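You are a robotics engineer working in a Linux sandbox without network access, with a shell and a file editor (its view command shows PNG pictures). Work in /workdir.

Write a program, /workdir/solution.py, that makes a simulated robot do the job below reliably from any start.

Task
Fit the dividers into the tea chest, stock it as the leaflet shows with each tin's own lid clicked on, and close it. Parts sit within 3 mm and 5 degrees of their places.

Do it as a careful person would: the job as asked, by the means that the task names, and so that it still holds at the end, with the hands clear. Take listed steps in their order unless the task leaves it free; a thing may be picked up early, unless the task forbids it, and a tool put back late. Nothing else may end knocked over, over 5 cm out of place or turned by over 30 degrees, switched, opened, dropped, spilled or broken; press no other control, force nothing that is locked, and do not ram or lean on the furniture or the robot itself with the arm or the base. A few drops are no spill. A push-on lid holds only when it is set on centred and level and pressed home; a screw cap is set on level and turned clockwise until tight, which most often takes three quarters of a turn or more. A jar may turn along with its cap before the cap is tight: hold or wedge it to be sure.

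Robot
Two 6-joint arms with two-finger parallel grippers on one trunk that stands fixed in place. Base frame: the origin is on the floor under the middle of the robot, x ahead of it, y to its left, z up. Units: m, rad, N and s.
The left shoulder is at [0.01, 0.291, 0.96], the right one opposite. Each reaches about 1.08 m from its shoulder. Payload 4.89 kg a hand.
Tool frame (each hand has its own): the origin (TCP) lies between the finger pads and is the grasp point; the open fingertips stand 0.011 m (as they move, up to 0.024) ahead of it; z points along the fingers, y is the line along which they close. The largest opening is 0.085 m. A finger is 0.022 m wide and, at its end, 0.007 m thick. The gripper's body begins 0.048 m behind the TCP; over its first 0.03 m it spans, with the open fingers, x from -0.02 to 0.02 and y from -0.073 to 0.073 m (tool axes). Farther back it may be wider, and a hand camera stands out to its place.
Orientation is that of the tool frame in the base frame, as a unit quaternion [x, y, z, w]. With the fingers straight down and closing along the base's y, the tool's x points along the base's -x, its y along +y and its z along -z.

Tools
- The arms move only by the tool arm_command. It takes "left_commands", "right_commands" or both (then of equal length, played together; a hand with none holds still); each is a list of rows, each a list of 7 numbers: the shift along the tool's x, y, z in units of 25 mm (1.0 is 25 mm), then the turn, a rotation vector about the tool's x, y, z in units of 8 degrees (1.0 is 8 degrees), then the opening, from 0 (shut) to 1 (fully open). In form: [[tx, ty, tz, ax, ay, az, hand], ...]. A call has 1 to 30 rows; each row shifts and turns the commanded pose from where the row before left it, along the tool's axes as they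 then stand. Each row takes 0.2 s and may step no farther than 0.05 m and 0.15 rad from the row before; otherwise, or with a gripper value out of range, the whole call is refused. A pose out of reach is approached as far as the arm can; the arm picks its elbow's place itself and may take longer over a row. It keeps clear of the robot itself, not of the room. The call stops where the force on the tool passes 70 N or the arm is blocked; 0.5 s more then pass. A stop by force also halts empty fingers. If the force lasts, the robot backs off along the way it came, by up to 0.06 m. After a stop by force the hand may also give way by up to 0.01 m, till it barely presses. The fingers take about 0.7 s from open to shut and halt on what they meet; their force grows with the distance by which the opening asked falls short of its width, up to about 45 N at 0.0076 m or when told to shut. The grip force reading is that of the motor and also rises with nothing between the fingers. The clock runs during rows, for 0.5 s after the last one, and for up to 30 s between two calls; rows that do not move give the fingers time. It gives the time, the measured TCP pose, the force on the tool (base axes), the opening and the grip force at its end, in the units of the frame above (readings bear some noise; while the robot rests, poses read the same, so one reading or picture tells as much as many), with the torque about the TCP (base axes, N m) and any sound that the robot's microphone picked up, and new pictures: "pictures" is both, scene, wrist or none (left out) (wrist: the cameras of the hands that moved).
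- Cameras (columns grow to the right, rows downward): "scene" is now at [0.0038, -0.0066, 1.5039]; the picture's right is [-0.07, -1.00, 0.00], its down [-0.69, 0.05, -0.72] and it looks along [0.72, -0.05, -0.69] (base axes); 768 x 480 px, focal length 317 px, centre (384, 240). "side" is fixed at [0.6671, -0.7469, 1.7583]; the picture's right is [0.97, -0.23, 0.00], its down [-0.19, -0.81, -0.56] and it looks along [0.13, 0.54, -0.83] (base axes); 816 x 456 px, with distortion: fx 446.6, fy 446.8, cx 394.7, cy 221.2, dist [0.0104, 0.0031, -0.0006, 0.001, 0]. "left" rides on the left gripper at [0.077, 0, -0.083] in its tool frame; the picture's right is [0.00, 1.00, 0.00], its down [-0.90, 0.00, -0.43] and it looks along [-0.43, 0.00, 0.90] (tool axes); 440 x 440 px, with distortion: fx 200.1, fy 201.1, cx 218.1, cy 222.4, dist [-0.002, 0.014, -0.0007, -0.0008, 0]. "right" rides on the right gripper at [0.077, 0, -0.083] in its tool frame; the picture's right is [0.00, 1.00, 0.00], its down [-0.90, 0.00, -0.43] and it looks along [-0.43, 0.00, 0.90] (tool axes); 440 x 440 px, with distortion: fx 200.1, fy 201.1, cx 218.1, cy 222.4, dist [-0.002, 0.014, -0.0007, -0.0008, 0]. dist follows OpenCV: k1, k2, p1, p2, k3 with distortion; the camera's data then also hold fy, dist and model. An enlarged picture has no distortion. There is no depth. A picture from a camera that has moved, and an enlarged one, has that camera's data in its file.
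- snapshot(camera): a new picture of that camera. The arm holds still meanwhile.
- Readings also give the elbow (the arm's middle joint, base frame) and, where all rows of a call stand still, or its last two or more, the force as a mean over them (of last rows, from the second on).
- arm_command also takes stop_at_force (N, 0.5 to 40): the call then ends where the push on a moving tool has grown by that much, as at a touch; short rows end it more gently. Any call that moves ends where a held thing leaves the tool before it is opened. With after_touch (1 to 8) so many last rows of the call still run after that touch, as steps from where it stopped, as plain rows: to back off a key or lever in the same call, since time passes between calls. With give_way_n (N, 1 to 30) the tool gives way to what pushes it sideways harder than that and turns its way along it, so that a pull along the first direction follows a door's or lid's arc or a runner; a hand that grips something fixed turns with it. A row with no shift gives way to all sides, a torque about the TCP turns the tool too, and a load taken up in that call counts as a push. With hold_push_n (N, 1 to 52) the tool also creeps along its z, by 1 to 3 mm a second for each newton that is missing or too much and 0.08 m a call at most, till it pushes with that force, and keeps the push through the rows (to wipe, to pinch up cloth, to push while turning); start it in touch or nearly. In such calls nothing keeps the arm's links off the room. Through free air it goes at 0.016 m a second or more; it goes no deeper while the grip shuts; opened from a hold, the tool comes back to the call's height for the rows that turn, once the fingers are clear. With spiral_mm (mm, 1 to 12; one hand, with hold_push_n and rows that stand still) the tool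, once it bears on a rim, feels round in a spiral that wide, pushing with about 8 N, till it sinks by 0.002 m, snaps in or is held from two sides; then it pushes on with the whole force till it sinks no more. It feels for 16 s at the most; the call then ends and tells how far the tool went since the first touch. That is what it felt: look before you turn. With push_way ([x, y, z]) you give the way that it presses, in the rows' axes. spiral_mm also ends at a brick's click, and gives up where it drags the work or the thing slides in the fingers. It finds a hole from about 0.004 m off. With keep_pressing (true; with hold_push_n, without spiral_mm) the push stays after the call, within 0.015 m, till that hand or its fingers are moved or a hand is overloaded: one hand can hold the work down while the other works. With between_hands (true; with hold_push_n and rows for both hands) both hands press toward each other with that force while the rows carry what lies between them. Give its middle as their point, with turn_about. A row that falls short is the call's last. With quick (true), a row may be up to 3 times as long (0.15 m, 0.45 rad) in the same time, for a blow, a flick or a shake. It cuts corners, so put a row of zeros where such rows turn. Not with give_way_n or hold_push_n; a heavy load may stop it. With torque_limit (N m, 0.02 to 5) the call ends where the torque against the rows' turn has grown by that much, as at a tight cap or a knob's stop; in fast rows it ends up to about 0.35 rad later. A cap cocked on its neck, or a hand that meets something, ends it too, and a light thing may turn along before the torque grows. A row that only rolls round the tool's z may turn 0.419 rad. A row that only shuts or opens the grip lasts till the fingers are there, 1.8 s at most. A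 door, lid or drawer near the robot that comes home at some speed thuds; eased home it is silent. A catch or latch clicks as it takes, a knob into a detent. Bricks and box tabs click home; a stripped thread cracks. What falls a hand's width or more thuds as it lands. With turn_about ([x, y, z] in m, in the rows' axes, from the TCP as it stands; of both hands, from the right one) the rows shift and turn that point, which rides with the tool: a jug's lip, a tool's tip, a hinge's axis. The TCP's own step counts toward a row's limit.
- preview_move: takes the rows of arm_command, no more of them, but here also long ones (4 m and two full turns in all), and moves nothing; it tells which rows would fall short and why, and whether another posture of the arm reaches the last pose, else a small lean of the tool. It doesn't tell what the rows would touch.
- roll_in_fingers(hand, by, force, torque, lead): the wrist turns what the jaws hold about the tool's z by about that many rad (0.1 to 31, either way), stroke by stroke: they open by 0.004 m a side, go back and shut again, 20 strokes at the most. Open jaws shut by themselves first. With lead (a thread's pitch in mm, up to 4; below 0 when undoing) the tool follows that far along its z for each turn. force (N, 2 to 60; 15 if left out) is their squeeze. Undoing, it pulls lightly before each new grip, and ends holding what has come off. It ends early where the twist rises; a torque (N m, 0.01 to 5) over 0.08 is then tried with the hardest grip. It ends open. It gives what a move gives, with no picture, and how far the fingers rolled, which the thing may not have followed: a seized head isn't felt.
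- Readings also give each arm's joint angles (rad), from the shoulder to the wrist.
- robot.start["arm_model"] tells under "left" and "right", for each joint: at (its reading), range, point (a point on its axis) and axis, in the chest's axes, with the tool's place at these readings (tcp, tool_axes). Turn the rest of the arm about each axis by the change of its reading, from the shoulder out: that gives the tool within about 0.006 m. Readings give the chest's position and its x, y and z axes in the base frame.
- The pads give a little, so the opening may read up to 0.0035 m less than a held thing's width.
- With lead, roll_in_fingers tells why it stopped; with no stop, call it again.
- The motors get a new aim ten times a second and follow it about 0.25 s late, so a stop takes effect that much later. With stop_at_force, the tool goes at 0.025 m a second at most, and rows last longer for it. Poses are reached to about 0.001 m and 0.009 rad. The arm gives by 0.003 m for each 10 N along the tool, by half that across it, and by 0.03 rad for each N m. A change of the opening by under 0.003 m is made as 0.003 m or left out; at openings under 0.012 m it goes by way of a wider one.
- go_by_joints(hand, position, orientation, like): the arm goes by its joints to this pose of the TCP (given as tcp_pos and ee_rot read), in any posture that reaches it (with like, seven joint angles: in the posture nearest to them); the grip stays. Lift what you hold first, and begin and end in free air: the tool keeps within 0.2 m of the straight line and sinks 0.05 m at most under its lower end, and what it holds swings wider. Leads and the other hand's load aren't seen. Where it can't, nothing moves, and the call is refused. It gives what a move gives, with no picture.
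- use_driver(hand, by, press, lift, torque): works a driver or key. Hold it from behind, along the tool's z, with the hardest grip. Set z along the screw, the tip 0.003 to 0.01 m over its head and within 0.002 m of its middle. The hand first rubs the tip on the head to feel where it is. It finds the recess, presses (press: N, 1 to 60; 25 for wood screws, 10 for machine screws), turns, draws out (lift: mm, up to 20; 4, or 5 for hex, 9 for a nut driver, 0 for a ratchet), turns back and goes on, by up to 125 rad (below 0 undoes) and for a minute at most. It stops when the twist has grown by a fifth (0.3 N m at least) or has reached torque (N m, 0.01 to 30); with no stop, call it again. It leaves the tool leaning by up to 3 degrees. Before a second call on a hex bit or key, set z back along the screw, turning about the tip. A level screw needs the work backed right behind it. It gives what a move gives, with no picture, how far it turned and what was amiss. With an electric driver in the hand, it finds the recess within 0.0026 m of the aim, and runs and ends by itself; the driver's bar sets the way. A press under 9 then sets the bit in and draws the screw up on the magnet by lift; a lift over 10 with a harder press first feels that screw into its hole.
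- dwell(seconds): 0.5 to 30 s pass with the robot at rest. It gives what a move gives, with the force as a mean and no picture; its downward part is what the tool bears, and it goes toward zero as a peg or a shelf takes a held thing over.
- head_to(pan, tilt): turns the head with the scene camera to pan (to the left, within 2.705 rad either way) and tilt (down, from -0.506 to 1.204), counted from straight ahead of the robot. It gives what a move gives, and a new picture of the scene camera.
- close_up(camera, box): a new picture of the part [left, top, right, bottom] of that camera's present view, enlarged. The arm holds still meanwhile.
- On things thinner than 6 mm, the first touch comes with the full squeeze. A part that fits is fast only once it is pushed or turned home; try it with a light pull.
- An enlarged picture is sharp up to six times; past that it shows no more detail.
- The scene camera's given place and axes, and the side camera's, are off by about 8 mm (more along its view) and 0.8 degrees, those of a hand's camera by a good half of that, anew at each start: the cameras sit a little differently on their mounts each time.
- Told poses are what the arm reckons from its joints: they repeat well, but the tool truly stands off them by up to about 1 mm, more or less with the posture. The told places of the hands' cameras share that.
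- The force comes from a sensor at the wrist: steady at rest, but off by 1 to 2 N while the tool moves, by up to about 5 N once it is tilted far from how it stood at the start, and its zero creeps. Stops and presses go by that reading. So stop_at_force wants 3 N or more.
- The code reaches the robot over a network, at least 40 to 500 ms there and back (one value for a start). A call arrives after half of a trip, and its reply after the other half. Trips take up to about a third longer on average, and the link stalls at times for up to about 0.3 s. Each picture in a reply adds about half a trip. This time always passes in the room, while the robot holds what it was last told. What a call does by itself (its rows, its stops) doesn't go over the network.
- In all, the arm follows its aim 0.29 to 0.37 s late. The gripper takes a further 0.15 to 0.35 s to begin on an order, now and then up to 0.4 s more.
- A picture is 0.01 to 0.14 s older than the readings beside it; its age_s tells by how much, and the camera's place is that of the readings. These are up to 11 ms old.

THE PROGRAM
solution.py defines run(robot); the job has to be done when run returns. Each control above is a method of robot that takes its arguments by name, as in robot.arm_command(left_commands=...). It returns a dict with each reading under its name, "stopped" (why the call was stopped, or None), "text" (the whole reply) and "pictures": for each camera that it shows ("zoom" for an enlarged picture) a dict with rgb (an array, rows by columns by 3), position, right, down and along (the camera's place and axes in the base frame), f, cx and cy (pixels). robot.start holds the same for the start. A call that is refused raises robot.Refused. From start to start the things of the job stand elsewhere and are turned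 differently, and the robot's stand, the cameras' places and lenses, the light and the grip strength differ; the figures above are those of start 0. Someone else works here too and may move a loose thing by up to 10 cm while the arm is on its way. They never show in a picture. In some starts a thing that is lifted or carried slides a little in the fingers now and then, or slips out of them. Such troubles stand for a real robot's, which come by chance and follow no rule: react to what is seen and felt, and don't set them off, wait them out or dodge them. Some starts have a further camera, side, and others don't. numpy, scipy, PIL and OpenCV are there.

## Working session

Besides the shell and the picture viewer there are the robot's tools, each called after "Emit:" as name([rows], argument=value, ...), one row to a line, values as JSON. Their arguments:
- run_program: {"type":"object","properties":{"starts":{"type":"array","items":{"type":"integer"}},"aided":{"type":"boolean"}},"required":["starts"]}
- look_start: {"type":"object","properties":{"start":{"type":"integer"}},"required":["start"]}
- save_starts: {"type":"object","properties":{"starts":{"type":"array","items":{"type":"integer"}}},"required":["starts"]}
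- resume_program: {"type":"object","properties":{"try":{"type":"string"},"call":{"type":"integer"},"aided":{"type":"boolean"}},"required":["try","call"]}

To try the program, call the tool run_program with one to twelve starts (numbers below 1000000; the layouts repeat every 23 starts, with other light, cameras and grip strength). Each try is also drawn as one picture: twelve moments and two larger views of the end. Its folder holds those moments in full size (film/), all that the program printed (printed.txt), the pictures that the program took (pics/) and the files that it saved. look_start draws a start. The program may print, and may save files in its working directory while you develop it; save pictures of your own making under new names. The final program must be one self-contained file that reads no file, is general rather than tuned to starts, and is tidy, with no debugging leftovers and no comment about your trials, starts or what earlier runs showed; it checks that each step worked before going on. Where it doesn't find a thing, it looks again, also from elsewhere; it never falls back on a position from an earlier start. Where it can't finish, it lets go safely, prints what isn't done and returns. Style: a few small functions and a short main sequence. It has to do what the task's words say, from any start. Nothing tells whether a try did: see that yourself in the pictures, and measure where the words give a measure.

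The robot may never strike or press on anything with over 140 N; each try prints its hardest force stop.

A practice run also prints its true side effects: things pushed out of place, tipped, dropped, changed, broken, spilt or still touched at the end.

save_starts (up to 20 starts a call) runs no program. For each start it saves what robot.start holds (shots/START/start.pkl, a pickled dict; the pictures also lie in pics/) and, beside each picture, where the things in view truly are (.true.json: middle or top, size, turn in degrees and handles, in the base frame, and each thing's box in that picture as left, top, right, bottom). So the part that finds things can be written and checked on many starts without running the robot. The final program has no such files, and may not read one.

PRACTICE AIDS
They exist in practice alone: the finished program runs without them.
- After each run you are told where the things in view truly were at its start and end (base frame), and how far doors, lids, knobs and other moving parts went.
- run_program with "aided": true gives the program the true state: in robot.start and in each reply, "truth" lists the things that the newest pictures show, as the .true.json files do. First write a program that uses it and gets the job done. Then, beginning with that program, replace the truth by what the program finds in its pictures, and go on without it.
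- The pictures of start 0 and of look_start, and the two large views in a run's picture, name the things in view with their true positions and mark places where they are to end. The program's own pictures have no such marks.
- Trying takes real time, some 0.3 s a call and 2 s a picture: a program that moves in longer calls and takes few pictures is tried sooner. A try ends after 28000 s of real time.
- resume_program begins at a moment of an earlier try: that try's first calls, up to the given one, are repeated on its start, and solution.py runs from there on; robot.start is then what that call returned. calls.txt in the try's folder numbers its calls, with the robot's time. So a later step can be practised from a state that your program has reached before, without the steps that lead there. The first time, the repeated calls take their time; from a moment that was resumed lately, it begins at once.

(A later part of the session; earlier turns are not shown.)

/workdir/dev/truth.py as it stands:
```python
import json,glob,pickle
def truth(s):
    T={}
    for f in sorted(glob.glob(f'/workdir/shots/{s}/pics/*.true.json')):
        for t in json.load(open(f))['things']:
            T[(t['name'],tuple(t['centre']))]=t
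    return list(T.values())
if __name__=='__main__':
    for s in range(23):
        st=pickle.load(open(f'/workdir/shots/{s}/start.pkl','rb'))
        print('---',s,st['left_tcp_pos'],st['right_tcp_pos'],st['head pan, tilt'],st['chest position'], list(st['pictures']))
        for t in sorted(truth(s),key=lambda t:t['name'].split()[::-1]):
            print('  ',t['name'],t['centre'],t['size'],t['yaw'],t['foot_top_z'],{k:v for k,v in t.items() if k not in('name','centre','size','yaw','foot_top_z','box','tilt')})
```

View /workdir/dev/side0.png

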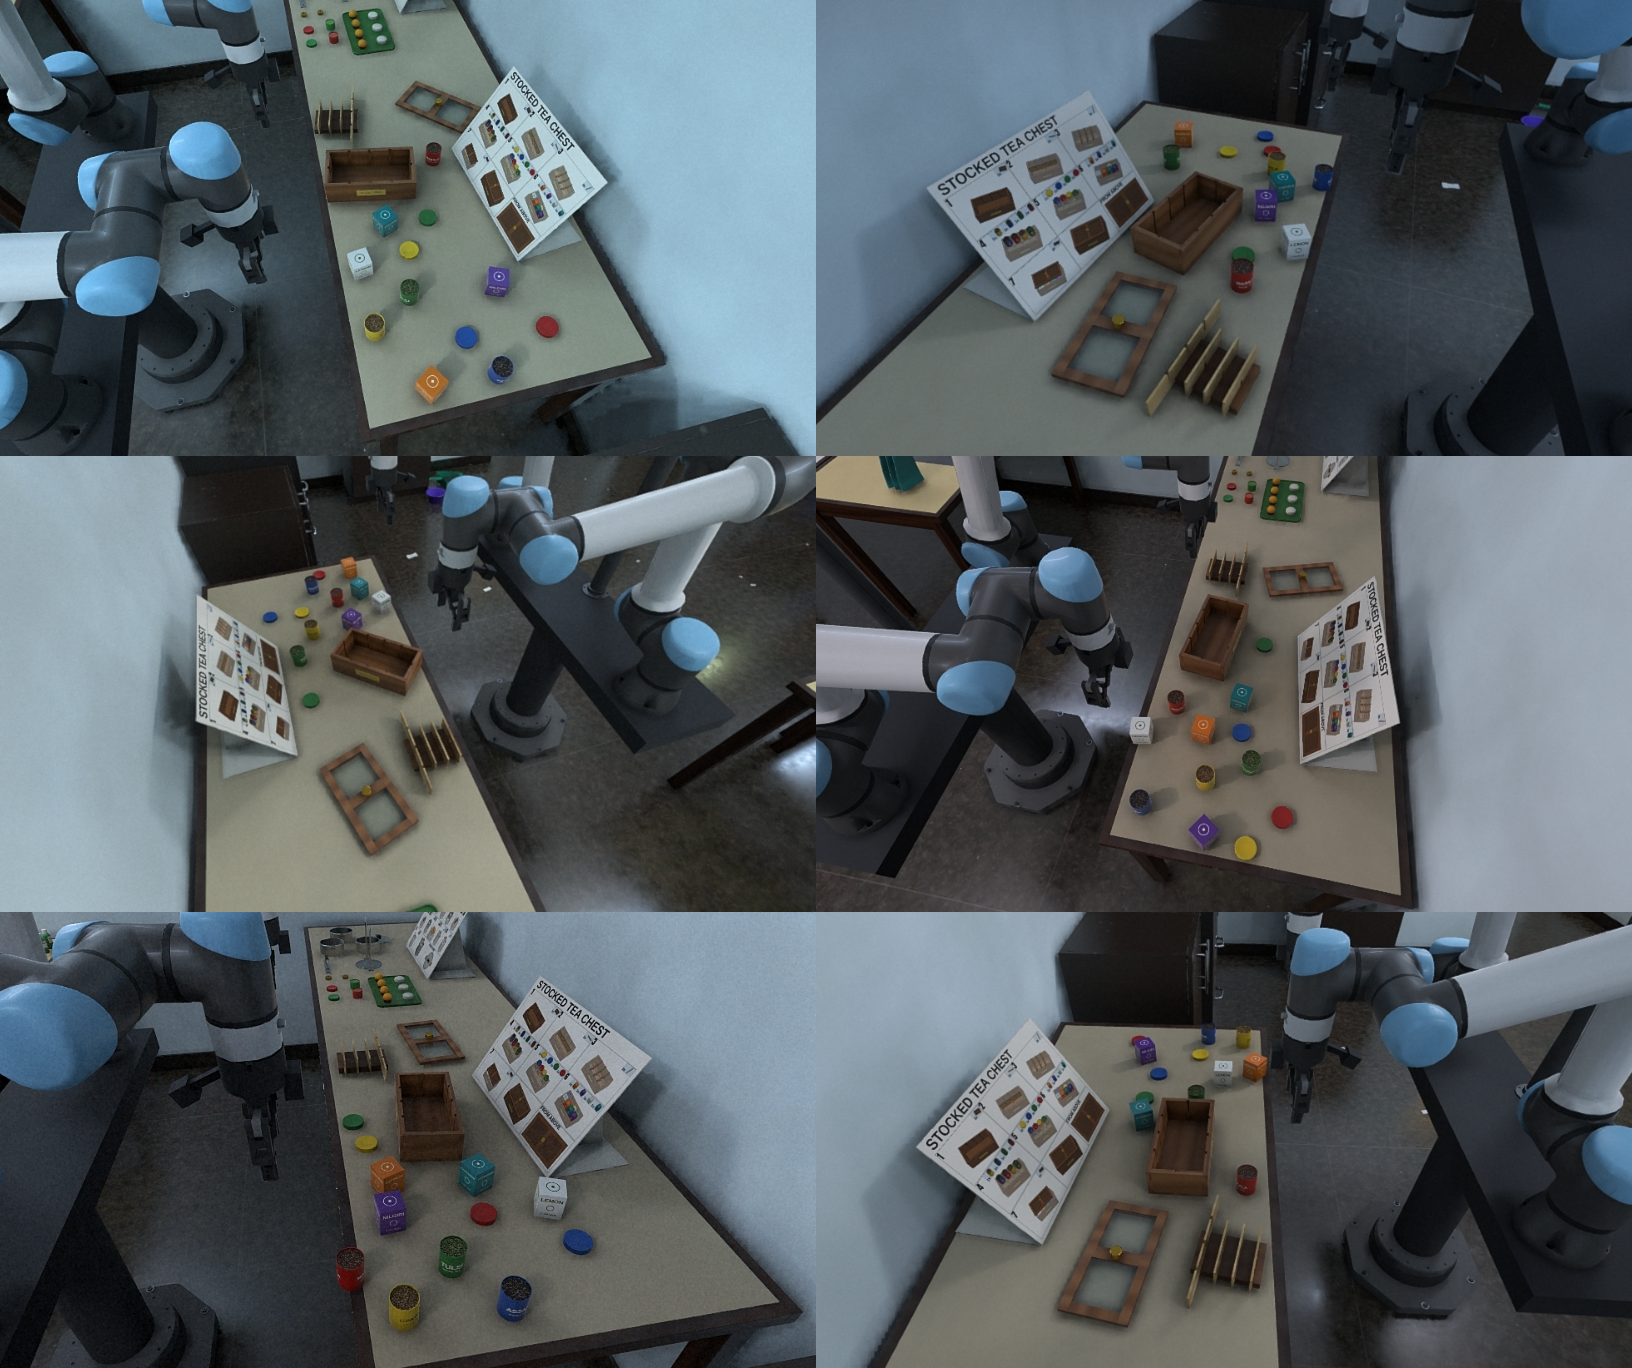

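```bash
cd /workdir; python3 - <<'E'
import sys; sys.path.insert(0,'dev')
from truth import truth
import numpy as np, collections
D=collections.defaultdict(list)
for s in range(23):
    T=truth(s)
    c=[t for t in T if t['name']=='tea chest'][0]
    l=[t for t in T if t['name']=='tea chest lid']
    d=[t for t in T if t['name']=='long divider'][0]
    print(s,'chest',c['centre'],c['yaw'],'lid',l[0]['centre'] if l else None,l[0]['yaw'] if l else None,'div',d['centre'],d['yaw'],len(T))
    for t in T: D[t['name']].append(t['centre']+t['size'])
for k,v in D.items():
    v=np.array(v); print(k,len(v),v.min(0),v.max(0))
E
cat > solution.py <<'E'
import numpy as np
from PIL import Image
def run(robot):
    r=robot.go_by_joints(hand='left',position=[0.5,0.5,1.1],orientation=[0,1,0,0])
    print(r['text'])
    r=robot.go_by_joints(hand='right',position=[0.5,-0.5,1.1],orientation=[0,1,0,0])
    print(r['text'])
    r=robot.head_to(pan=0,tilt=0.62)
    print(r['text'])
    p=r['pictures']['scene']
    def proj(X):
        d=np.array(X)-p['position']; z=d@p['along']
        return p['cx']+p['f']*(d@p['right'])/z, p['cy']+p['f']*(d@p['down'])/z
    u,v=proj([1.15,0,0.88])
    r=robot.close_up(camera='scene',box=[int(u-80),int(v-50),int(u+80),int(v+50)])
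    print(r['text'])
    print({k:(v if k!='rgb' else v.shape) for k,v in r['pictures']['zoom'].items()})
    u,v=proj([0.79,0.07,0.78])
    r=robot.close_up(camera='scene',box=[int(u-64),int(v-40),int(u+64),int(v+40)])
    u,v=proj([0.73,0.33,0.78])
    r=robot.close_up(camera='scene',box=[int(u-64),int(v-40),int(u+64),int(v+40)])
    r=robot.close_up(camera='scene',box=[200,180,560,360])
    print({k:(v if k!='rgb' else v.shape) for k,v in r['pictures']['zoom'].items()})
    r=robot.close_up(camera='scene',box=[300,200,400,300])
    print({k:(v if k!='rgb' else v.shape) for k,v in r['pictures']['zoom'].items()})
    r=robot.close_up(camera='left',box=[100,100,300,300])
    print({k:(v if k!='rgb' else v.shape) for k,v in r['pictures']['zoom'].items()})
E
```

```text
0 chest [0.788, 0.068, 0.777] -10.0 lid [1.067, 0.326, 0.757] 134.0 div [0.78, 0.322, 0.768] -101.0 16
1 chest [0.873, 0.135, 0.777] 78.0 lid [0.895, 0.439, 0.757] -88.0 div [0.75, 0.461, 0.768] -99.0 16
2 chest [0.736, 0.057, 0.777] 138.0 lid [0.874, 0.447, 0.757] -73.0 div [0.724, 0.38, 0.768] -90.0 16
3 chest [0.741, 0.222, 0.777] 82.0 lid [0.983, 0.546, 0.757] 17.0 div [0.775, 0.537, 0.768] -90.0 16
4 chest [0.854, 0.027, 0.777] -98.0 lid [0.959, 0.43, 0.757] 95.0 div [0.795, 0.342, 0.768] -91.0 16
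5 chest [0.803, 0.196, 0.777] -91.0 lid [0.909, 0.486, 0.757] -100.0 div [0.739, 0.469, 0.768] -101.0 16
6 chest [0.837, 0.113, 0.777] 148.0 lid [0.932, 0.448, 0.757] -76.0 div [0.793, 0.427, 0.768] -99.0 16
7 chest [0.723, 0.16, 0.777] 10.0 lid [0.876, 0.444, 0.757] -91.0 div [0.73, 0.485, 0.768] -83.0 16
8 chest [0.824, 0.111, 0.777] -93.0 lid [0.887, 0.432, 0.757] -178.0 div [0.723, 0.406, 0.768] -90.0 16
9 chest [0.887, 0.079, 0.777] -91.0 lid [1.008, 0.424, 0.757] -176.0 div [0.785, 0.365, 0.768] -89.0 16
10 chest [0.851, 0.101, 0.777] -104.0 lid [1.02, 0.383, 0.757] -4.0 div [0.725, 0.413, 0.768] -99.0 16
11 chest [0.744, 0.073, 0.777] -152.0 lid [0.851, 0.396, 0.757] -89.0 div [0.732, 0.32, 0.768] -76.0 16
12 chest [0.743, 0.104, 0.777] -179.0 lid [0.878, 0.412, 0.757] -92.0 div [0.758, 0.35, 0.768] -97.0 16
13 chest [0.801, 0.043, 0.777] -93.0 lid [0.894, 0.331, 0.757] -90.0 div [0.758, 0.38, 0.768] -94.0 16
14 chest [0.858, 0.15, 0.777] -86.0 lid [0.965, 0.501, 0.757] -88.0 div [0.79, 0.409, 0.768] -125.0 16
15 chest [0.831, 0.102, 0.777] 39.0 lid [0.911, 0.482, 0.757] 172.0 div [0.743, 0.383, 0.768] -91.0 16
16 chest [0.874, 0.218, 0.777] -98.0 lid [0.964, 0.517, 0.757] -97.0 div [0.822, 0.534, 0.768] -103.0 16
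17 chest [0.818, 0.164, 0.777] -93.0 lid [0.956, 0.452, 0.757] -83.0 div [0.756, 0.452, 0.768] -75.0 16
18 chest [0.837, 0.1, 0.777] -85.0 lid [1.01, 0.477, 0.757] -117.0 div [0.729, 0.414, 0.768] -86.0 16
19 chest [0.846, 0.07, 0.777] 18.0 lid [1.023, 0.465, 0.757] -40.0 div [0.739, 0.366, 0.768] -101.0 16
20 chest [0.808, 0.147, 0.777] -91.0 lid [0.905, 0.49, 0.757] -103.0 div [0.767, 0.444, 0.768] -100.0 16
21 chest [0.833, 0.077, 0.777] -98.0 lid [0.992, 0.432, 0.757] 108.0 div [0.762, 0.453, 0.768] -59.0 16
22 chest [0.819, 0.072, 0.777] -179.0 lid [0.914, 0.435, 0.757] 74.0 div [0.725, 0.339, 0.768] -102.0 16
tea chest 23 [0.723 0.027 0.777 0.25  0.134 0.074] [0.887 0.222 0.777 0.25  0.134 0.074]
long divider 23 [0.723 0.32  0.768 0.234 0.004 0.044] [0.822 0.537 0.768 0.234 0.004 0.044]
short divider 69 [0.621 0.297 0.768 0.118 0.004 0.044] [0.789 0.557 0.768 0.118 0.004 0.044]
red tea tin 23 [ 0.627 -0.367  0.768  0.046  0.046  0.056] [1.081 0.293 0.768 0.046 0.046 0.056]
green tea tin 23 [ 0.617 -0.422  0.768  0.046  0.046  0.056] [1.027 0.14  0.768 0.046 0.046 0.056]
blue tea tin 23 [ 0.618 -0.533  0.768  0.046  0.046  0.056] [ 1.047 -0.027  0.768  0.046  0.046  0.056]
yellow tea tin 23 [ 0.619 -0.452  0.768  0.046  0.046  0.056] [ 1.08  -0.071  0.768  0.046  0.046  0.056]
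teal tea bag carton 23 [ 0.642 -0.311  0.77   0.049  0.049  0.06 ] [1.036 0.292 0.77  0.049 0.049 0.06 ]
white tea bag carton 23 [ 0.609 -0.405  0.77   0.049  0.049  0.06 ] [1.032 0.264 0.77  0.049 0.049 0.06 ]
purple tea bag carton 23 [ 0.618 -0.44   0.77   0.049  0.049  0.06 ] [1.021 0.157 0.77  0.049 0.049 0.06 ]
orange tea bag carton 23 [ 0.627 -0.529  0.77   0.049  0.049  0.06 ] [ 1.036 -0.009  0.77   0.049  0.049  0.06 ]
tea chest lid 23 [0.851 0.326 0.757 0.25  0.134 0.034] [1.067 0.546 0.757 0.25  0.134 0.034]
red tin lid 23 [ 0.693 -0.474  0.745  0.052  0.052  0.011] [1.104 0.057 0.745 0.052 0.052 0.011]
green tin lid 23 [ 0.681 -0.279  0.745  0.052  0.052  0.011] [1.043 0.261 0.745 0.052 0.052 0.011]
```

Emit:
run_program(starts=[0])

```text
start 0: the program ran to its end; ended at 6 s after 9 calls; force stops 0; side effects: none; picture: runs/003_start0/film.png
truly, at the start (base frame, m): tea chest middle [0.788, 0.068, 0.777], turned -10.0 degrees; long divider middle [0.78, 0.322, 0.768], turned -101.0 degrees; short divider middle [0.68, 0.342, 0.768], turned -101.0 degrees; short divider middle [0.714, 0.335, 0.768], turned -101.0 degrees; short divider middle [0.747, 0.329, 0.768], turned -101.0 degrees; red tea tin middle [0.986, 0.108, 0.768], turned 157.0 degrees; green tea tin middle [0.806, -0.309, 0.768], turned -64.0 degrees; blue tea tin middle [0.953, -0.533, 0.768], turned -168.0 degrees; yellow tea tin middle [0.707, -0.375, 0.768], turned -111.0 degrees; teal tea bag carton middle [0.795, -0.094, 0.77], turned 114.0 degrees; white tea bag carton middle [0.705, -0.206, 0.77], turned -81.0 degrees; purple tea bag carton middle [1.021, -0.331, 0.77], turned -22.0 degrees; orange tea bag carton middle [0.799, -0.529, 0.77], turned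 -147.0 degrees; tea chest lid middle [1.067, 0.326, 0.757], turned 134.0 degrees; red tin lid middle [1.104, -0.459, 0.745], turned -172.0 degrees; green tin lid middle [0.914, -0.094, 0.745], turned 131.0 degrees
truly, at the end (base frame, m): tea chest middle [0.788, 0.068, 0.777], turned -10.0 degrees; long divider middle [0.78, 0.322, 0.768], turned -101.0 degrees; short divider middle [0.68, 0.342, 0.768], turned -101.0 degrees; short divider middle [0.714, 0.335, 0.768], turned -101.0 degrees; short divider middle [0.747, 0.329, 0.768], turned -101.0 degrees; red tea tin middle [0.986, 0.108, 0.768], turned 157.0 degrees; green tea tin middle [0.806, -0.309, 0.768], turned -64.0 degrees; blue tea tin middle [0.953, -0.533, 0.768], turned -168.0 degrees; yellow tea tin middle [0.707, -0.375, 0.768], turned -111.0 degrees; teal tea bag carton middle [0.795, -0.094, 0.77], turned 114.0 degrees; white tea bag carton middle [0.705, -0.206, 0.77], turned -81.0 degrees; purple tea bag carton middle [1.021, -0.331, 0.77], turned -22.0 degrees; orange tea bag carton middle [0.799, -0.529, 0.77], turned -147.0 degrees; tea chest lid middle [1.067, 0.326, 0.757], turned 134.0 degrees; red tin lid middle [1.104, -0.459, 0.745], turned -172.0 degrees; green tin lid middle [0.914, -0.094, 0.745], turned 131.0 degrees
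2, 0.5]
left_wrist_torque: [0.05, -0.03, 0.0]
left_opening: 0.0852
left_grip_force: 0.1
left_joint angles: [-0.485, -0.15, 0.0, 1.819, 1.667, 1.571, -0.485]
left_elbow: [0.0071, 0.384, 1.38]
right_tcp_pos: [0.5001, -0.5003, 1.0998]
right_ee_rot: [0.0, 1.0, 0.002, 0.001]
right_wrist_force: [0.3, 0.7, -0.4]
right_wrist_torque: [-0.11, 0.05, 0.01]
right_opening: 0.0852
right_grip_force: 0.1
right_joint angles: [-0.487, -0.15, 0.0, 1.819, 1.669, 1.567, -0.485]
right_elbow: [0.0069, -0.384, 1.3799]
chest position: [-0.0001, 0.0001, 0.9599]
chest axes: [[1.0, -0.0001, 0.0], [0.0001, 1.0, 0.0], [0.0, 0.0, 1.0]]
head pan, tilt: [-0.073, 0.761]
t: 4.7
left_tcp_pos: [0.5, 0.5002, 1.1]
left_ee_rot: [0.0, 1.0, 0.0, 0.0]
left_wrist_force: [-0.4, -0.2, 0.5]
left_wrist_torque: [0.06, -0.05, 0.0]
left_opening: 0.0852
left_grip_force: 0.2
left_joint angles: [-0.485, -0.15, 0.0, 1.819, 1.667, 1.571, -0.485]
left_elbow: [0.0071, 0.384, 1.38]
right_tcp_pos: [0.5001, -0.5001, 1.0998]
right_ee_rot: [0.0, 1.0, 0.0, 0.0]
right_wrist_force: [0.6, 0.7, -0.4]
right_wrist_torque: [-0.12, 0.1, 0.01]
right_opening: 0.0852
right_grip_force: 0.0
right_joint angles: [-0.483, -0.15, 0.0, 1.819, 1.669, 1.571, -0.483]
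right_elbow: [0.0069, -0.384, 1.3799]
chest position: [-0.0001, 0.0001, 0.9599]
chest axes: [[1.0, 0.0, 0.0], [0.0, 1.0, 0.0], [0.0, 0.0, 1.0]]
head pan, tilt: [0.0, 0.62]
4.80 times; it has an f, cx and cy of its own
{'position': array([0.0103, 0.    , 1.517 ]), 'right': array([ 4.e-04, -1.e+00,  0.e+00]), 'down': array([-5.809e-01, -2.000e-04, -8.140e-01]), 'along': array([ 8.140e-01,  3.000e-04, -5.809e-01]), 'f': 1522.8, 'cx': 384.0, 'cy': 412.8, 'age_s': 0.113, 'rgb': (480, 768, 3)}
{'position': array([0.0103, 0.    , 1.517 ]), 'right': array([ 4.e-04, -1.e+00,  0.e+00]), 'down': array([-5.809e-01, -2.000e-04, -8.140e-01]), 'along': array([ 8.140e-01,  3.000e-04, -5.809e-01]), 'f': 676.8, 'cx': 392.5, 'cy': 176.0, 'age_s': 0.117, 'rgb': (480, 768, 3)}
{'position': array([0.0103, 0.    , 1.517 ]), 'right': array([ 4.e-04, -1.e+00,  0.e+00]), 'down': array([-5.809e-01, -2.000e-04, -8.140e-01]), 'along': array([ 8.140e-01,  3.000e-04, -5.809e-01]), 'f': 1522.8, 'cx': 547.2, 'cy': 192.0, 'age_s': 0.111, 'rgb': (480, 768, 3)}
{'position': array([0.4234, 0.5005, 1.1829]), 'right': array([-1.0e-04,  1.0e+00, -2.2e-03]), 'down': array([0.9025, 0.0011, 0.4307]), 'along': array([ 0.4307, -0.002 , -0.9025]), 'f': 440.6, 'cx': 259.4, 'cy': 268.6, 'age_s': 0.113, 'rgb': (440, 440, 3)}
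```

```bash
cd /workdir; ls -R runs/003_start0; cat runs/003_start0/calls.txt; ls pics
```

```text
runs/003_start0:
calls.txt
film
film.png
pics
printed.txt
solution.py

runs/003_start0/film:
00_0s.png
01_0s.png
02_0s.png
03_5s.png
04_5s.png
05_5s.png
06_5s.png
07_5s.png
08_5s.png
09_6s.png
10_6s.png
11_6s.png

runs/003_start0/pics:
000_left.json
000_left.png
000_right.json
000_right.png
000_scene.json
000_scene.png
000_side.json
000_side.png
003_scene.json
003_scene.png
004_zoom.json
004_zoom.png
005_zoom.json
005_zoom.png
006_zoom.json
006_zoom.png
007_zoom.json
007_zoom.png
008_zoom.json
008_zoom.png
009_zoom.json
009_zoom.png
1 2.1 s go_by_joints
2 3.5 s go_by_joints
3 4.7 s head_to
4 4.9 s close_up
5 5.0 s close_up
6 5.2 s close_up
7 5.4 s close_up
8 5.5 s close_up
9 5.7 s close_up
```

View /workdir/runs/003_start0/pics/004_zoom.png

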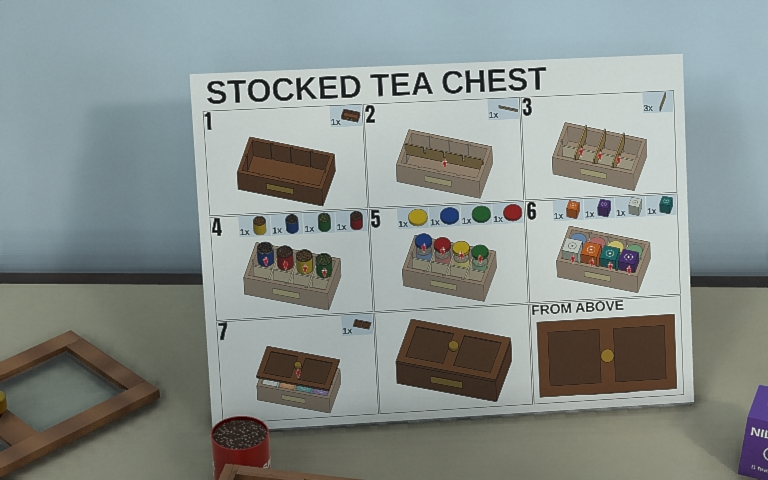

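View /workdir/runs/003_start0/pics/005_zoom.png

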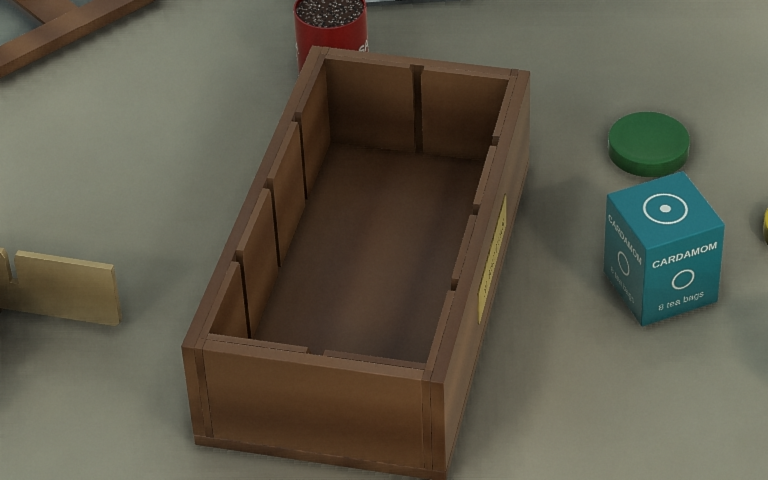

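View /workdir/runs/003_start0/pics/006_zoom.png

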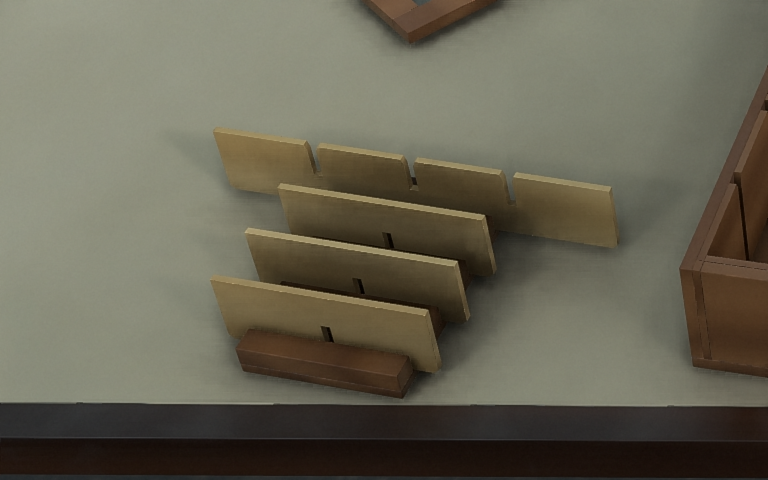

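View /workdir/runs/003_start0/pics/007_zoom.png

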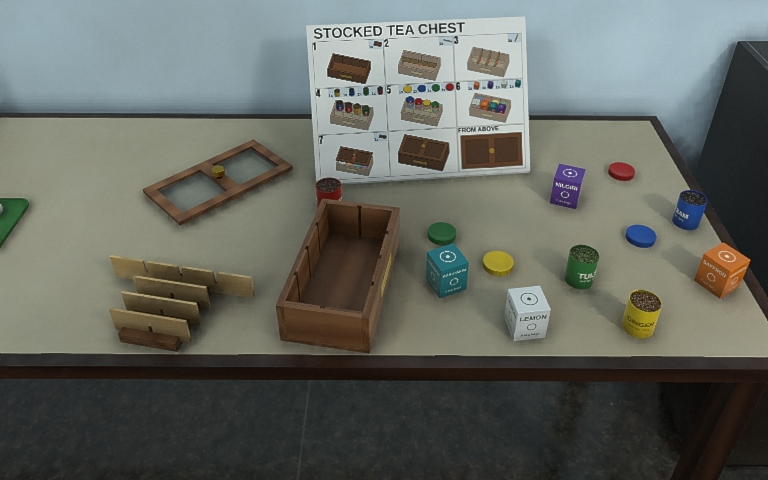

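```bash
cd /workdir; cat > solution.py <<'E'
import numpy as np
from PIL import Image
def run(robot):
    r=robot.go_by_joints(hand='left',position=[0.5,0.5,1.1],orientation=[0,1,0,0])
    r=robot.go_by_joints(hand='right',position=[0.5,-0.5,1.1],orientation=[0,1,0,0])
    r=robot.head_to(pan=0.05,tilt=0.62)
    p=r['pictures']['scene']
    def proj(X):
        d=np.array(X)-p['position']; z=d@p['along']
        return p['cx']+p['f']*(d@p['right'])/z, p['cy']+p['f']*(d@p['down'])/z
    u,v=proj([1.1,0.1,0.88])
    r=robot.close_up(camera='scene',box=[int(u-96),int(v-60),int(u+96),int(v+60)])
    u,v=proj([0.85,0.0,0.78])
    r=robot.close_up(camera='scene',box=[int(u-208),int(v-150),int(u+208),int(v+110)])
E
```

```text
(no output)
```

Emit:
run_program(starts=[1,2,3,23])

```text
start 1: the program ran to its end; ended at 7 s after 5 calls; force stops 0; side effects: none; picture: runs/004_start1/film.png
truly, at the start (base frame, m): tea chest middle [0.873, 0.135, 0.777], turned 78.0 degrees; long divider middle [0.75, 0.461, 0.768], turned -99.0 degrees; short divider middle [0.65, 0.478, 0.768], turned -99.0 degrees; short divider middle [0.683, 0.472, 0.768], turned -99.0 degrees; short divider middle [0.717, 0.467, 0.768], turned -99.0 degrees; red tea tin middle [0.714, 0.256, 0.768], turned -137.0 degrees; green tea tin middle [1.022, -0.104, 0.768], turned 112.0 degrees; blue tea tin middle [0.618, -0.144, 0.768], turned -84.0 degrees; yellow tea tin middle [0.744, -0.162, 0.768], turned 151.0 degrees; teal tea bag carton middle [0.707, -0.068, 0.77], turned -54.0 degrees; white tea bag carton middle [0.634, 0.122, 0.77], turned -61.0 degrees; purple tea bag carton middle [0.727, 0.02, 0.77], turned 109.0 degrees; orange tea bag carton middle [1.036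, -0.227, 0.77], turned -73.0 degrees; tea chest lid middle [0.895, 0.439, 0.757], turned -88.0 degrees; red tin lid middle [0.778, -0.261, 0.745], turned 141.0 degrees; green tin lid middle [0.733, 0.177, 0.745], turned 93.0 degrees
truly, at the end (base frame, m): tea chest middle [0.873, 0.135, 0.777], turned 78.0 degrees; long divider middle [0.75, 0.461, 0.768], turned -99.0 degrees; short divider middle [0.65, 0.478, 0.768], turned -99.0 degrees; short divider middle [0.683, 0.472, 0.768], turned -99.0 degrees; short divider middle [0.717, 0.467, 0.768], turned -99.0 degrees; red tea tin middle [0.714, 0.256, 0.768], turned -137.0 degrees; green tea tin middle [1.022, -0.104, 0.768], turned 112.0 degrees; blue tea tin middle [0.618, -0.144, 0.768], turned -84.0 degrees; yellow tea tin middle [0.744, -0.162, 0.768], turned 151.0 degrees; teal tea bag carton middle [0.707, -0.068, 0.77], turned -54.0 degrees; white tea bag carton middle [0.634, 0.122, 0.77], turned -61.0 degrees; purple tea bag carton middle [0.727, 0.02, 0.77], turned 109.0 degrees; orange tea bag carton middle [1.036, -0.227, 0.77], turned -73.0 degrees; tea chest lid middle [0.895, 0.439, 0.757], turned -88.0 degrees; red tin lid middle [0.778, -0.261, 0.745], turned 141.0 degrees; green tin lid middle [0.733, 0.177, 0.745], turned 93.0 degrees

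start 2: the program ran to its end; ended at 6 s after 5 calls; force stops 0; side effects: none; picture: runs/004_start2/film.png
truly, at the start (base frame, m): tea chest middle [0.736, 0.057, 0.777], turned 138.0 degrees; long divider middle [0.724, 0.38, 0.768], turned -90.0 degrees; short divider middle [0.622, 0.38, 0.768], turned -90.0 degrees; short divider middle [0.656, 0.38, 0.768], turned -90.0 degrees; short divider middle [0.69, 0.38, 0.768], turned -90.0 degrees; red tea tin middle [0.792, -0.286, 0.768], turned 88.0 degrees; green tea tin middle [0.968, -0.044, 0.768], turned -124.0 degrees; blue tea tin middle [0.868, -0.388, 0.768], turned 11.0 degrees; yellow tea tin middle [0.907, -0.149, 0.768], turned 168.0 degrees; teal tea bag carton middle [0.701, -0.311, 0.77], turned -61.0 degrees; white tea bag carton middle [0.645, -0.21, 0.77], turned -155.0 degrees; purple tea bag carton middle [0.769, -0.15, 0.77], turned -54.0 degrees; orange tea bag carton middle [0.71, -0.447, 0.77], turned -173.0 degrees; tea chest lid middle [0.874, 0.447, 0.757], turned -73.0 degrees; red tin lid middle [0.829, -0.474, 0.745], turned 58.0 degrees; green tin lid middle [0.96, 0.121, 0.745], turned -13.0 degrees
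truly, at the end (base frame, m): tea chest middle [0.736, 0.057, 0.777], turned 138.0 degrees; long divider middle [0.724, 0.38, 0.768], turned -90.0 degrees; short divider middle [0.622, 0.38, 0.768], turned -90.0 degrees; short divider middle [0.656, 0.38, 0.768], turned -90.0 degrees; short divider middle [0.69, 0.38, 0.768], turned -90.0 degrees; red tea tin middle [0.792, -0.286, 0.768], turned 88.0 degrees; green tea tin middle [0.968, -0.044, 0.768], turned -124.0 degrees; blue tea tin middle [0.868, -0.388, 0.768], turned 11.0 degrees; yellow tea tin middle [0.907, -0.149, 0.768], turned 168.0 degrees; teal tea bag carton middle [0.701, -0.311, 0.77], turned -61.0 degrees; white tea bag carton middle [0.645, -0.21, 0.77], turned -155.0 degrees; purple tea bag carton middle [0.769, -0.15, 0.77], turned -54.0 degrees; orange tea bag carton middle [0.71, -0.447, 0.77], turned -173.0 degrees; tea chest lid middle [0.874, 0.447, 0.757], turned -73.0 degrees; red tin lid middle [0.829, -0.474, 0.745], turned 58.0 degrees; green tin lid middle [0.96, 0.121, 0.745], turned -13.0 degrees

start 3: the program ran to its end; ended at 5 s after 5 calls; force stops 0; side effects: none; picture: runs/004_start3/film.png
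truly, at the start (base frame, m): tea chest middle [0.741, 0.222, 0.777], turned 82.0 degrees; long divider middle [0.775, 0.537, 0.768], turned -90.0 degrees; short divider middle [0.673, 0.538, 0.768], turned -90.0 degrees; short divider middle [0.707, 0.537, 0.768], turned -90.0 degrees; short divider middle [0.741, 0.537, 0.768], turned -90.0 degrees; red tea tin middle [0.678, -0.019, 0.768], turned 33.0 degrees; green tea tin middle [0.9, -0.154, 0.768], turned -1.0 degrees; blue tea tin middle [0.659, -0.3, 0.768], turned 145.0 degrees; yellow tea tin middle [0.797, -0.213, 0.768], turned 102.0 degrees; teal tea bag carton middle [0.85, 0.027, 0.77], turned 169.0 degrees; white tea bag carton middle [0.609, -0.119, 0.77], turned 100.0 degrees; purple tea bag carton middle [0.819, -0.339, 0.77], turned 55.0 degrees; orange tea bag carton middle [0.767, -0.087, 0.77], turned 82.0 degrees; tea chest lid middle [0.983, 0.546, 0.757], turned 17.0 degrees; red tin lid middle [0.992, -0.265, 0.745], turned 76.0 degrees; green tin lid middle [0.891, 0.241, 0.745], turned 17.0 degrees
truly, at the end (base frame, m): tea chest middle [0.741, 0.222, 0.777], turned 82.0 degrees; long divider middle [0.775, 0.537, 0.768], turned -90.0 degrees; short divider middle [0.673, 0.538, 0.768], turned -90.0 degrees; short divider middle [0.707, 0.537, 0.768], turned -90.0 degrees; short divider middle [0.741, 0.537, 0.768], turned -90.0 degrees; red tea tin middle [0.678, -0.019, 0.768], turned 33.0 degrees; green tea tin middle [0.9, -0.154, 0.768], turned -1.0 degrees; blue tea tin middle [0.659, -0.3, 0.768], turned 145.0 degrees; yellow tea tin middle [0.797, -0.213, 0.768], turned 102.0 degrees; teal tea bag carton middle [0.85, 0.027, 0.77], turned 169.0 degrees; white tea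 bag carton middle [0.609, -0.119, 0.77], turned 100.0 degrees; purple tea bag carton middle [0.819, -0.339, 0.77], turned 55.0 degrees; orange tea bag carton middle [0.767, -0.087, 0.77], turned 82.0 degrees; tea chest lid middle [0.983, 0.546, 0.757], turned 17.0 degrees; red tin lid middle [0.992, -0.265, 0.745], turned 76.0 degrees; green tin lid middle [0.891, 0.241, 0.745], turned 17.0 degrees

start 23: the program ran to its end; ended at 5 s after 5 calls; force stops 0; side effects: none; picture: runs/004_start23/film.png
truly, at the start (base frame, m): tea chest middle [0.788, 0.068, 0.777], turned -10.0 degrees; long divider middle [0.78, 0.322, 0.768], turned -101.0 degrees; short divider middle [0.68, 0.342, 0.768], turned -101.0 degrees; short divider middle [0.714, 0.335, 0.768], turned -101.0 degrees; short divider middle [0.747, 0.329, 0.768], turned -101.0 degrees; red tea tin middle [0.986, 0.108, 0.768], turned 157.0 degrees; green tea tin middle [0.806, -0.309, 0.768], turned -64.0 degrees; blue tea tin middle [0.953, -0.533, 0.768], turned -168.0 degrees; yellow tea tin middle [0.707, -0.375, 0.768], turned -111.0 degrees; teal tea bag carton middle [0.795, -0.094, 0.77], turned 114.0 degrees; white tea bag carton middle [0.705, -0.206, 0.77], turned -81.0 degrees; purple tea bag carton middle [1.021, -0.331, 0.77], turned -22.0 degrees; orange tea bag carton middle [0.799, -0.529, 0.77], turned -147.0 degrees; tea chest lid middle [1.067, 0.326, 0.757], turned 134.0 degrees; red tin lid middle [1.104, -0.459, 0.745], turned -172.0 degrees; green tin lid middle [0.914, -0.094, 0.745], turned 131.0 degrees
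truly, at the end (base frame, m): tea chest middle [0.788, 0.068, 0.777], turned -10.0 degrees; long divider middle [0.78, 0.322, 0.768], turned -101.0 degrees; short divider middle [0.68, 0.342, 0.768], turned -101.0 degrees; short divider middle [0.714, 0.335, 0.768], turned -101.0 degrees; short divider middle [0.747, 0.329, 0.768], turned -101.0 degrees; red tea tin middle [0.986, 0.108, 0.768], turned 157.0 degrees; green tea tin middle [0.806, -0.309, 0.768], turned -64.0 degrees; blue tea tin middle [0.953, -0.533, 0.768], turned -168.0 degrees; yellow tea tin middle [0.707, -0.375, 0.768], turned -111.0 degrees; teal tea bag carton middle [0.795, -0.094, 0.77], turned 114.0 degrees; white tea bag carton middle [0.705, -0.206, 0.77], turned -81.0 degrees; purple tea bag carton middle [1.021, -0.331, 0.77], turned -22.0 degrees; orange tea bag carton middle [0.799, -0.529, 0.77], turned -147.0 degrees; tea chest lid middle [1.067, 0.326, 0.757], turned 134.0 degrees; red tin lid middle [1.104, -0.459, 0.745], turned -172.0 degrees; green tin lid middle [0.914, -0.094, 0.745], turned 131.0 degrees
```

```bash
cd /workdir; cat > dev/mont.py <<'E'
import sys
from PIL import Image
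out=sys.argv[1]; n=int(sys.argv[2]); sc=float(sys.argv[3]); fs=sys.argv[4:]
ims=[Image.open(f).convert('RGB') for f in fs]
ims=[i.resize((int(i.width*sc),int(i.height*sc)),Image.LANCZOS) if sc!=1 else i for i in ims]
w=max(i.width for i in ims);h=max(i.height for i in ims)
W=Image.new('RGB',(w*n,h*((len(ims)+n-1)//n)))
for k,i in enumerate(ims): W.paste(i,((k%n)*w,(k//n)*h))
W.save(out)
E
python3 dev/mont.py dev/m.png 2 1 runs/004_start{1,2,3,23}/pics/004_zoom.png
```

```text
(no output)
```

View /workdir/dev/m.png

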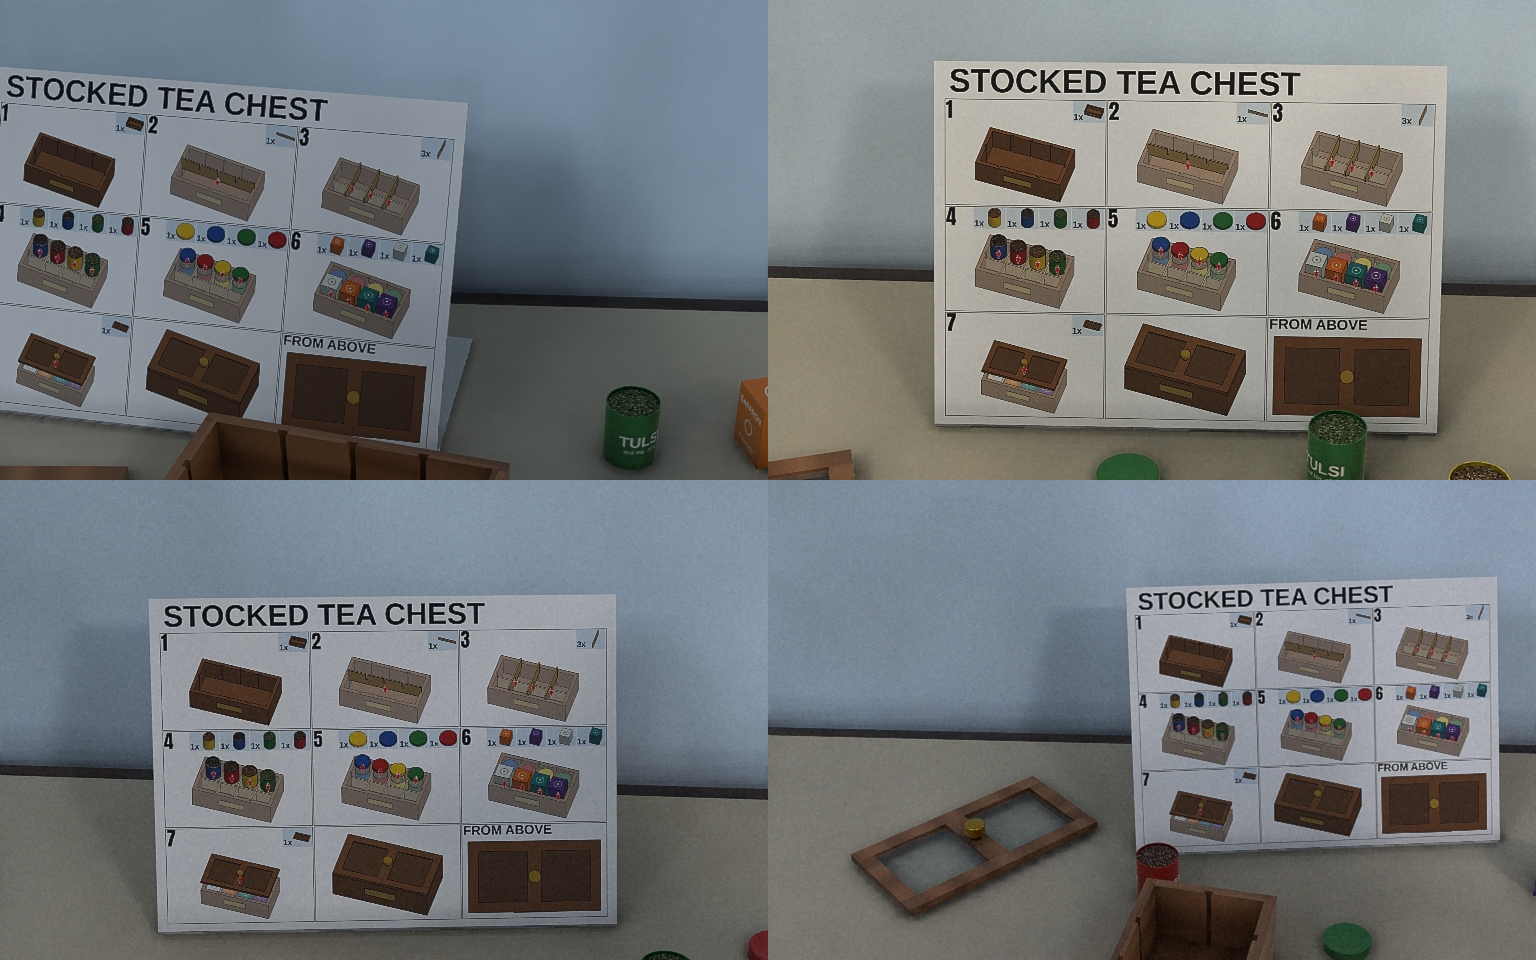

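```bash
cd /workdir; cat > solution.py <<'E'
import numpy as np
from scipy.spatial.transform import Rotation as Rot
def tool(yaw,pitch=0,roll=0):
    return Rot.from_euler('z',yaw,degrees=True)*Rot.from_euler('y',-pitch,degrees=True)*Rot.from_euler('x',roll,degrees=True)*Rot.from_quat([0,1,0,0])
def run(robot):
    def proj(p,X):
        d=np.array(X)-p['position']; z=d@p['along']
        return p['cx']+p['f']*(d@p['right'])/z, p['cy']+p['f']*(d@p['down'])/z, z
    def go(h,pos,R):
        try:
            r=robot.go_by_joints(hand=h,position=list(map(float,pos)),orientation=R.as_quat().tolist())
        except robot.Refused as e:
            print('refused',e); return None
        print(r['t'],r[h+'_tcp_pos'],r[h+'_joint angles'],r['stopped'])
        robot.dwell(seconds=0.5)
        return robot.snapshot(camera=h)['pictures'][h]
    def zoom(h,p,X,size):
        if p is None: return
        u,v,z=proj(p,X); s=max(37,p['f']*size/z/2)
        b=[int(max(0,u-s)),int(max(0,v-s)),int(min(440,u+s)),int(min(440,v+s))]
        try: robot.close_up(camera=h,box=b)
        except robot.Refused as e: print('refused',e,b)
    C=np.array([0.736,0.057,0.814]); a=np.radians(138); ex=np.array([np.cos(a),np.sin(a),0]); ey=np.array([-np.sin(a),np.cos(a),0])
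    p=go('left',[0.78,0.02,0.98],tool(-42)); zoom('left',p,C,0.3); zoom('left',p,C+ex*0.115,0.08);zoom('left',p,C+ey*0.055,0.08)
    p=go('left',C-ex*0.19+[0,0,0.07],tool(-42)); zoom('left',p,C-ex*0.115,0.05)
    p=go('left',C+ex*0.0+[0,0,0.07],tool(-42,10)); zoom('left',p,C-ex*0.115,0.08)
    p=go('left',C+[0,0,0.08],tool(48,0)); zoom('left',p,C-ey*0.055,0.07);zoom('left',p,C+ey*0.055,0.05); zoom('left',p,C+ey*0.055+ex*0.11,0.06)
    p=go('left',[0.6,0.38,0.95],tool(0,20)); zoom('left',p,[0.68,0.38,0.77],0.26)
    p=go('left',[0.6,0.38,0.85],tool(0,20)); zoom('left',p,[0.622,0.38,0.77],0.14); zoom('left',p,[0.724,0.38,0.78],0.1)
    p=go('left',[0.74,0.38,0.9],tool(0,0)); zoom('left',p,[0.68,0.38,0.77],0.26)
    p=go('left',[0.88,0.447,0.9],tool(0,0)); zoom('left',p,[0.874,0.447,0.76],0.28); zoom('left',p,[0.874,0.447,0.76],0.06)
    go('left',[0.6,0.38,1.0],tool(0,0))
    p=go('right',[0.86,-0.286,0.9],tool(0,0)); zoom('right',p,[0.792,-0.286,0.79],0.07); zoom('right',p,[0.769,-0.15,0.79],0.1)
    p=go('right',[0.86,-0.474,0.85],tool(0,0)); zoom('right',p,[0.829,-0.474,0.745],0.07)
    p=go('right',[0.95,-0.02,1.0],tool(20,30)); zoom('right',p,[1.1,0.02,0.86],0.2)
E
```

```text
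(no output)
```

Emit:
run_program(starts=[2])

```text
start 2: the program ran to its end; ended at 49 s after 51 calls; force stops 0; side effects: none; picture: runs/005_start2/film.png
truly, at the start (base frame, m): tea chest middle [0.736, 0.057, 0.777], turned 138.0 degrees; long divider middle [0.724, 0.38, 0.768], turned -90.0 degrees; short divider middle [0.622, 0.38, 0.768], turned -90.0 degrees; short divider middle [0.656, 0.38, 0.768], turned -90.0 degrees; short divider middle [0.69, 0.38, 0.768], turned -90.0 degrees; red tea tin middle [0.792, -0.286, 0.768], turned 88.0 degrees; green tea tin middle [0.968, -0.044, 0.768], turned -124.0 degrees; blue tea tin middle [0.868, -0.388, 0.768], turned 11.0 degrees; yellow tea tin middle [0.907, -0.149, 0.768], turned 168.0 degrees; teal tea bag carton middle [0.701, -0.311, 0.77], turned -61.0 degrees; white tea bag carton middle [0.645, -0.21, 0.77], turned -155.0 degrees; purple tea bag carton middle [0.769, -0.15, 0.77], turned -54.0 degrees; orange tea bag carton middle [0.71, -0.447, 0.77], turned -173.0 degrees; tea chest lid middle [0.874, 0.447, 0.757], turned -73.0 degrees; red tin lid middle [0.829, -0.474, 0.745], turned 58.0 degrees; green tin lid middle [0.96, 0.121, 0.745], turned -13.0 degrees
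truly, at the end (base frame, m): tea chest middle [0.828, 0.093, 0.777], turned 135.0 degrees; long divider middle [0.724, 0.38, 0.768], turned -90.0 degrees; short divider middle [0.622, 0.38, 0.768], turned -90.0 degrees; short divider middle [0.656, 0.38, 0.768], turned -90.0 degrees; short divider middle [0.69, 0.38, 0.768], turned -90.0 degrees; red tea tin middle [0.792, -0.286, 0.768], turned 88.0 degrees; green tea tin middle [0.968, -0.044, 0.768], turned -124.0 degrees; blue tea tin middle [0.868, -0.388, 0.768], turned 11.0 degrees; yellow tea tin middle [0.907, -0.149, 0.768], turned 168.0 degrees; teal tea bag carton middle [0.701, -0.311, 0.77], turned -61.0 degrees; white tea bag carton middle [0.645, -0.21, 0.77], turned -155.0 degrees; purple tea bag carton middle [0.769, -0.15, 0.77], turned -54.0 degrees; orange tea bag carton middle [0.71, -0.447, 0.77], turned -173.0 degrees; tea chest lid middle [0.874, 0.447, 0.757], turned -73.0 degrees; red tin lid middle [0.829, -0.474, 0.745], turned 58.0 degrees; green tin lid middle [0.96, 0.121, 0.745], turned -13.0 degrees
2.0 [0.7803, 0.0196, 0.9796] [0.344, 0.859, 0.0, 0.752, 1.609, 1.571, -0.389] None
refused it found no way there; nothing moved
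7.2 [0.7362, 0.0571, 0.884] [0.293, 0.684, 0.0, 1.37, 2.211, 1.497, -0.433] None
12.3 [0.736, 0.0567, 0.8938] [0.318, 0.747, 0.0, 1.178, 1.922, 1.573, 1.154] None
18.0 [0.5994, 0.3802, 0.95] [-0.209, 0.08, 0.0, 2.15, 2.574, 1.499, -0.197] None
21.6 [0.6001, 0.3798, 0.8504] [-0.208, 0.291, 0.0, 2.246, 2.88, 1.501, -0.194] None
26.3 [0.7404, 0.3802, 0.8999] [-0.138, 0.546, 0.0, 1.503, 2.047, 1.574, -0.134] None
30.2 [0.88, 0.4469, 0.9001] [-0.195, 0.881, 0.0, 0.915, 1.794, 1.574, -0.192] None
35.0 [0.6, 0.3797, 0.9999] [-0.175, 0.136, 0.0, 1.798, 1.937, 1.574, -0.169] None
38.7 [0.8603, -0.2857, 0.8996] [0.0, 0.855, 0.0, 0.965, 1.819, 1.573, 0.002] None
42.9 [0.8601, -0.4746, 0.8497] [-0.236, 0.871, 0.0, 1.07, 1.943, 1.569, -0.234] None
46.7 [0.9501, -0.0188, 1.0002] [0.278, 1.045, 0.0, 0.557, 2.117, 1.541, -0.063] None
```

```bash
cd /workdir; ls runs/005_start2/pics/*.png | xargs -n1 basename | tr '\n' ' '; python3 dev/mont.py dev/m.png 4 1 $(ls runs/005_start2/pics/*.png | grep -v 000_ | head -12)
```

```text
000_left.png 000_right.png 000_scene.png 000_side.png 003_left.png 004_zoom.png 005_zoom.png 006_zoom.png 011_left.png 012_zoom.png 016_left.png 017_zoom.png 018_zoom.png 019_zoom.png 023_left.png 024_zoom.png 027_left.png 029_zoom.png 030_zoom.png 033_left.png 034_zoom.png 038_left.png 039_zoom.png 040_zoom.png 044_left.png 048_right.png 049_zoom.png 050_zoom.png 053_right.png 054_zoom.png 058_right.png 059_zoom.png 
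```

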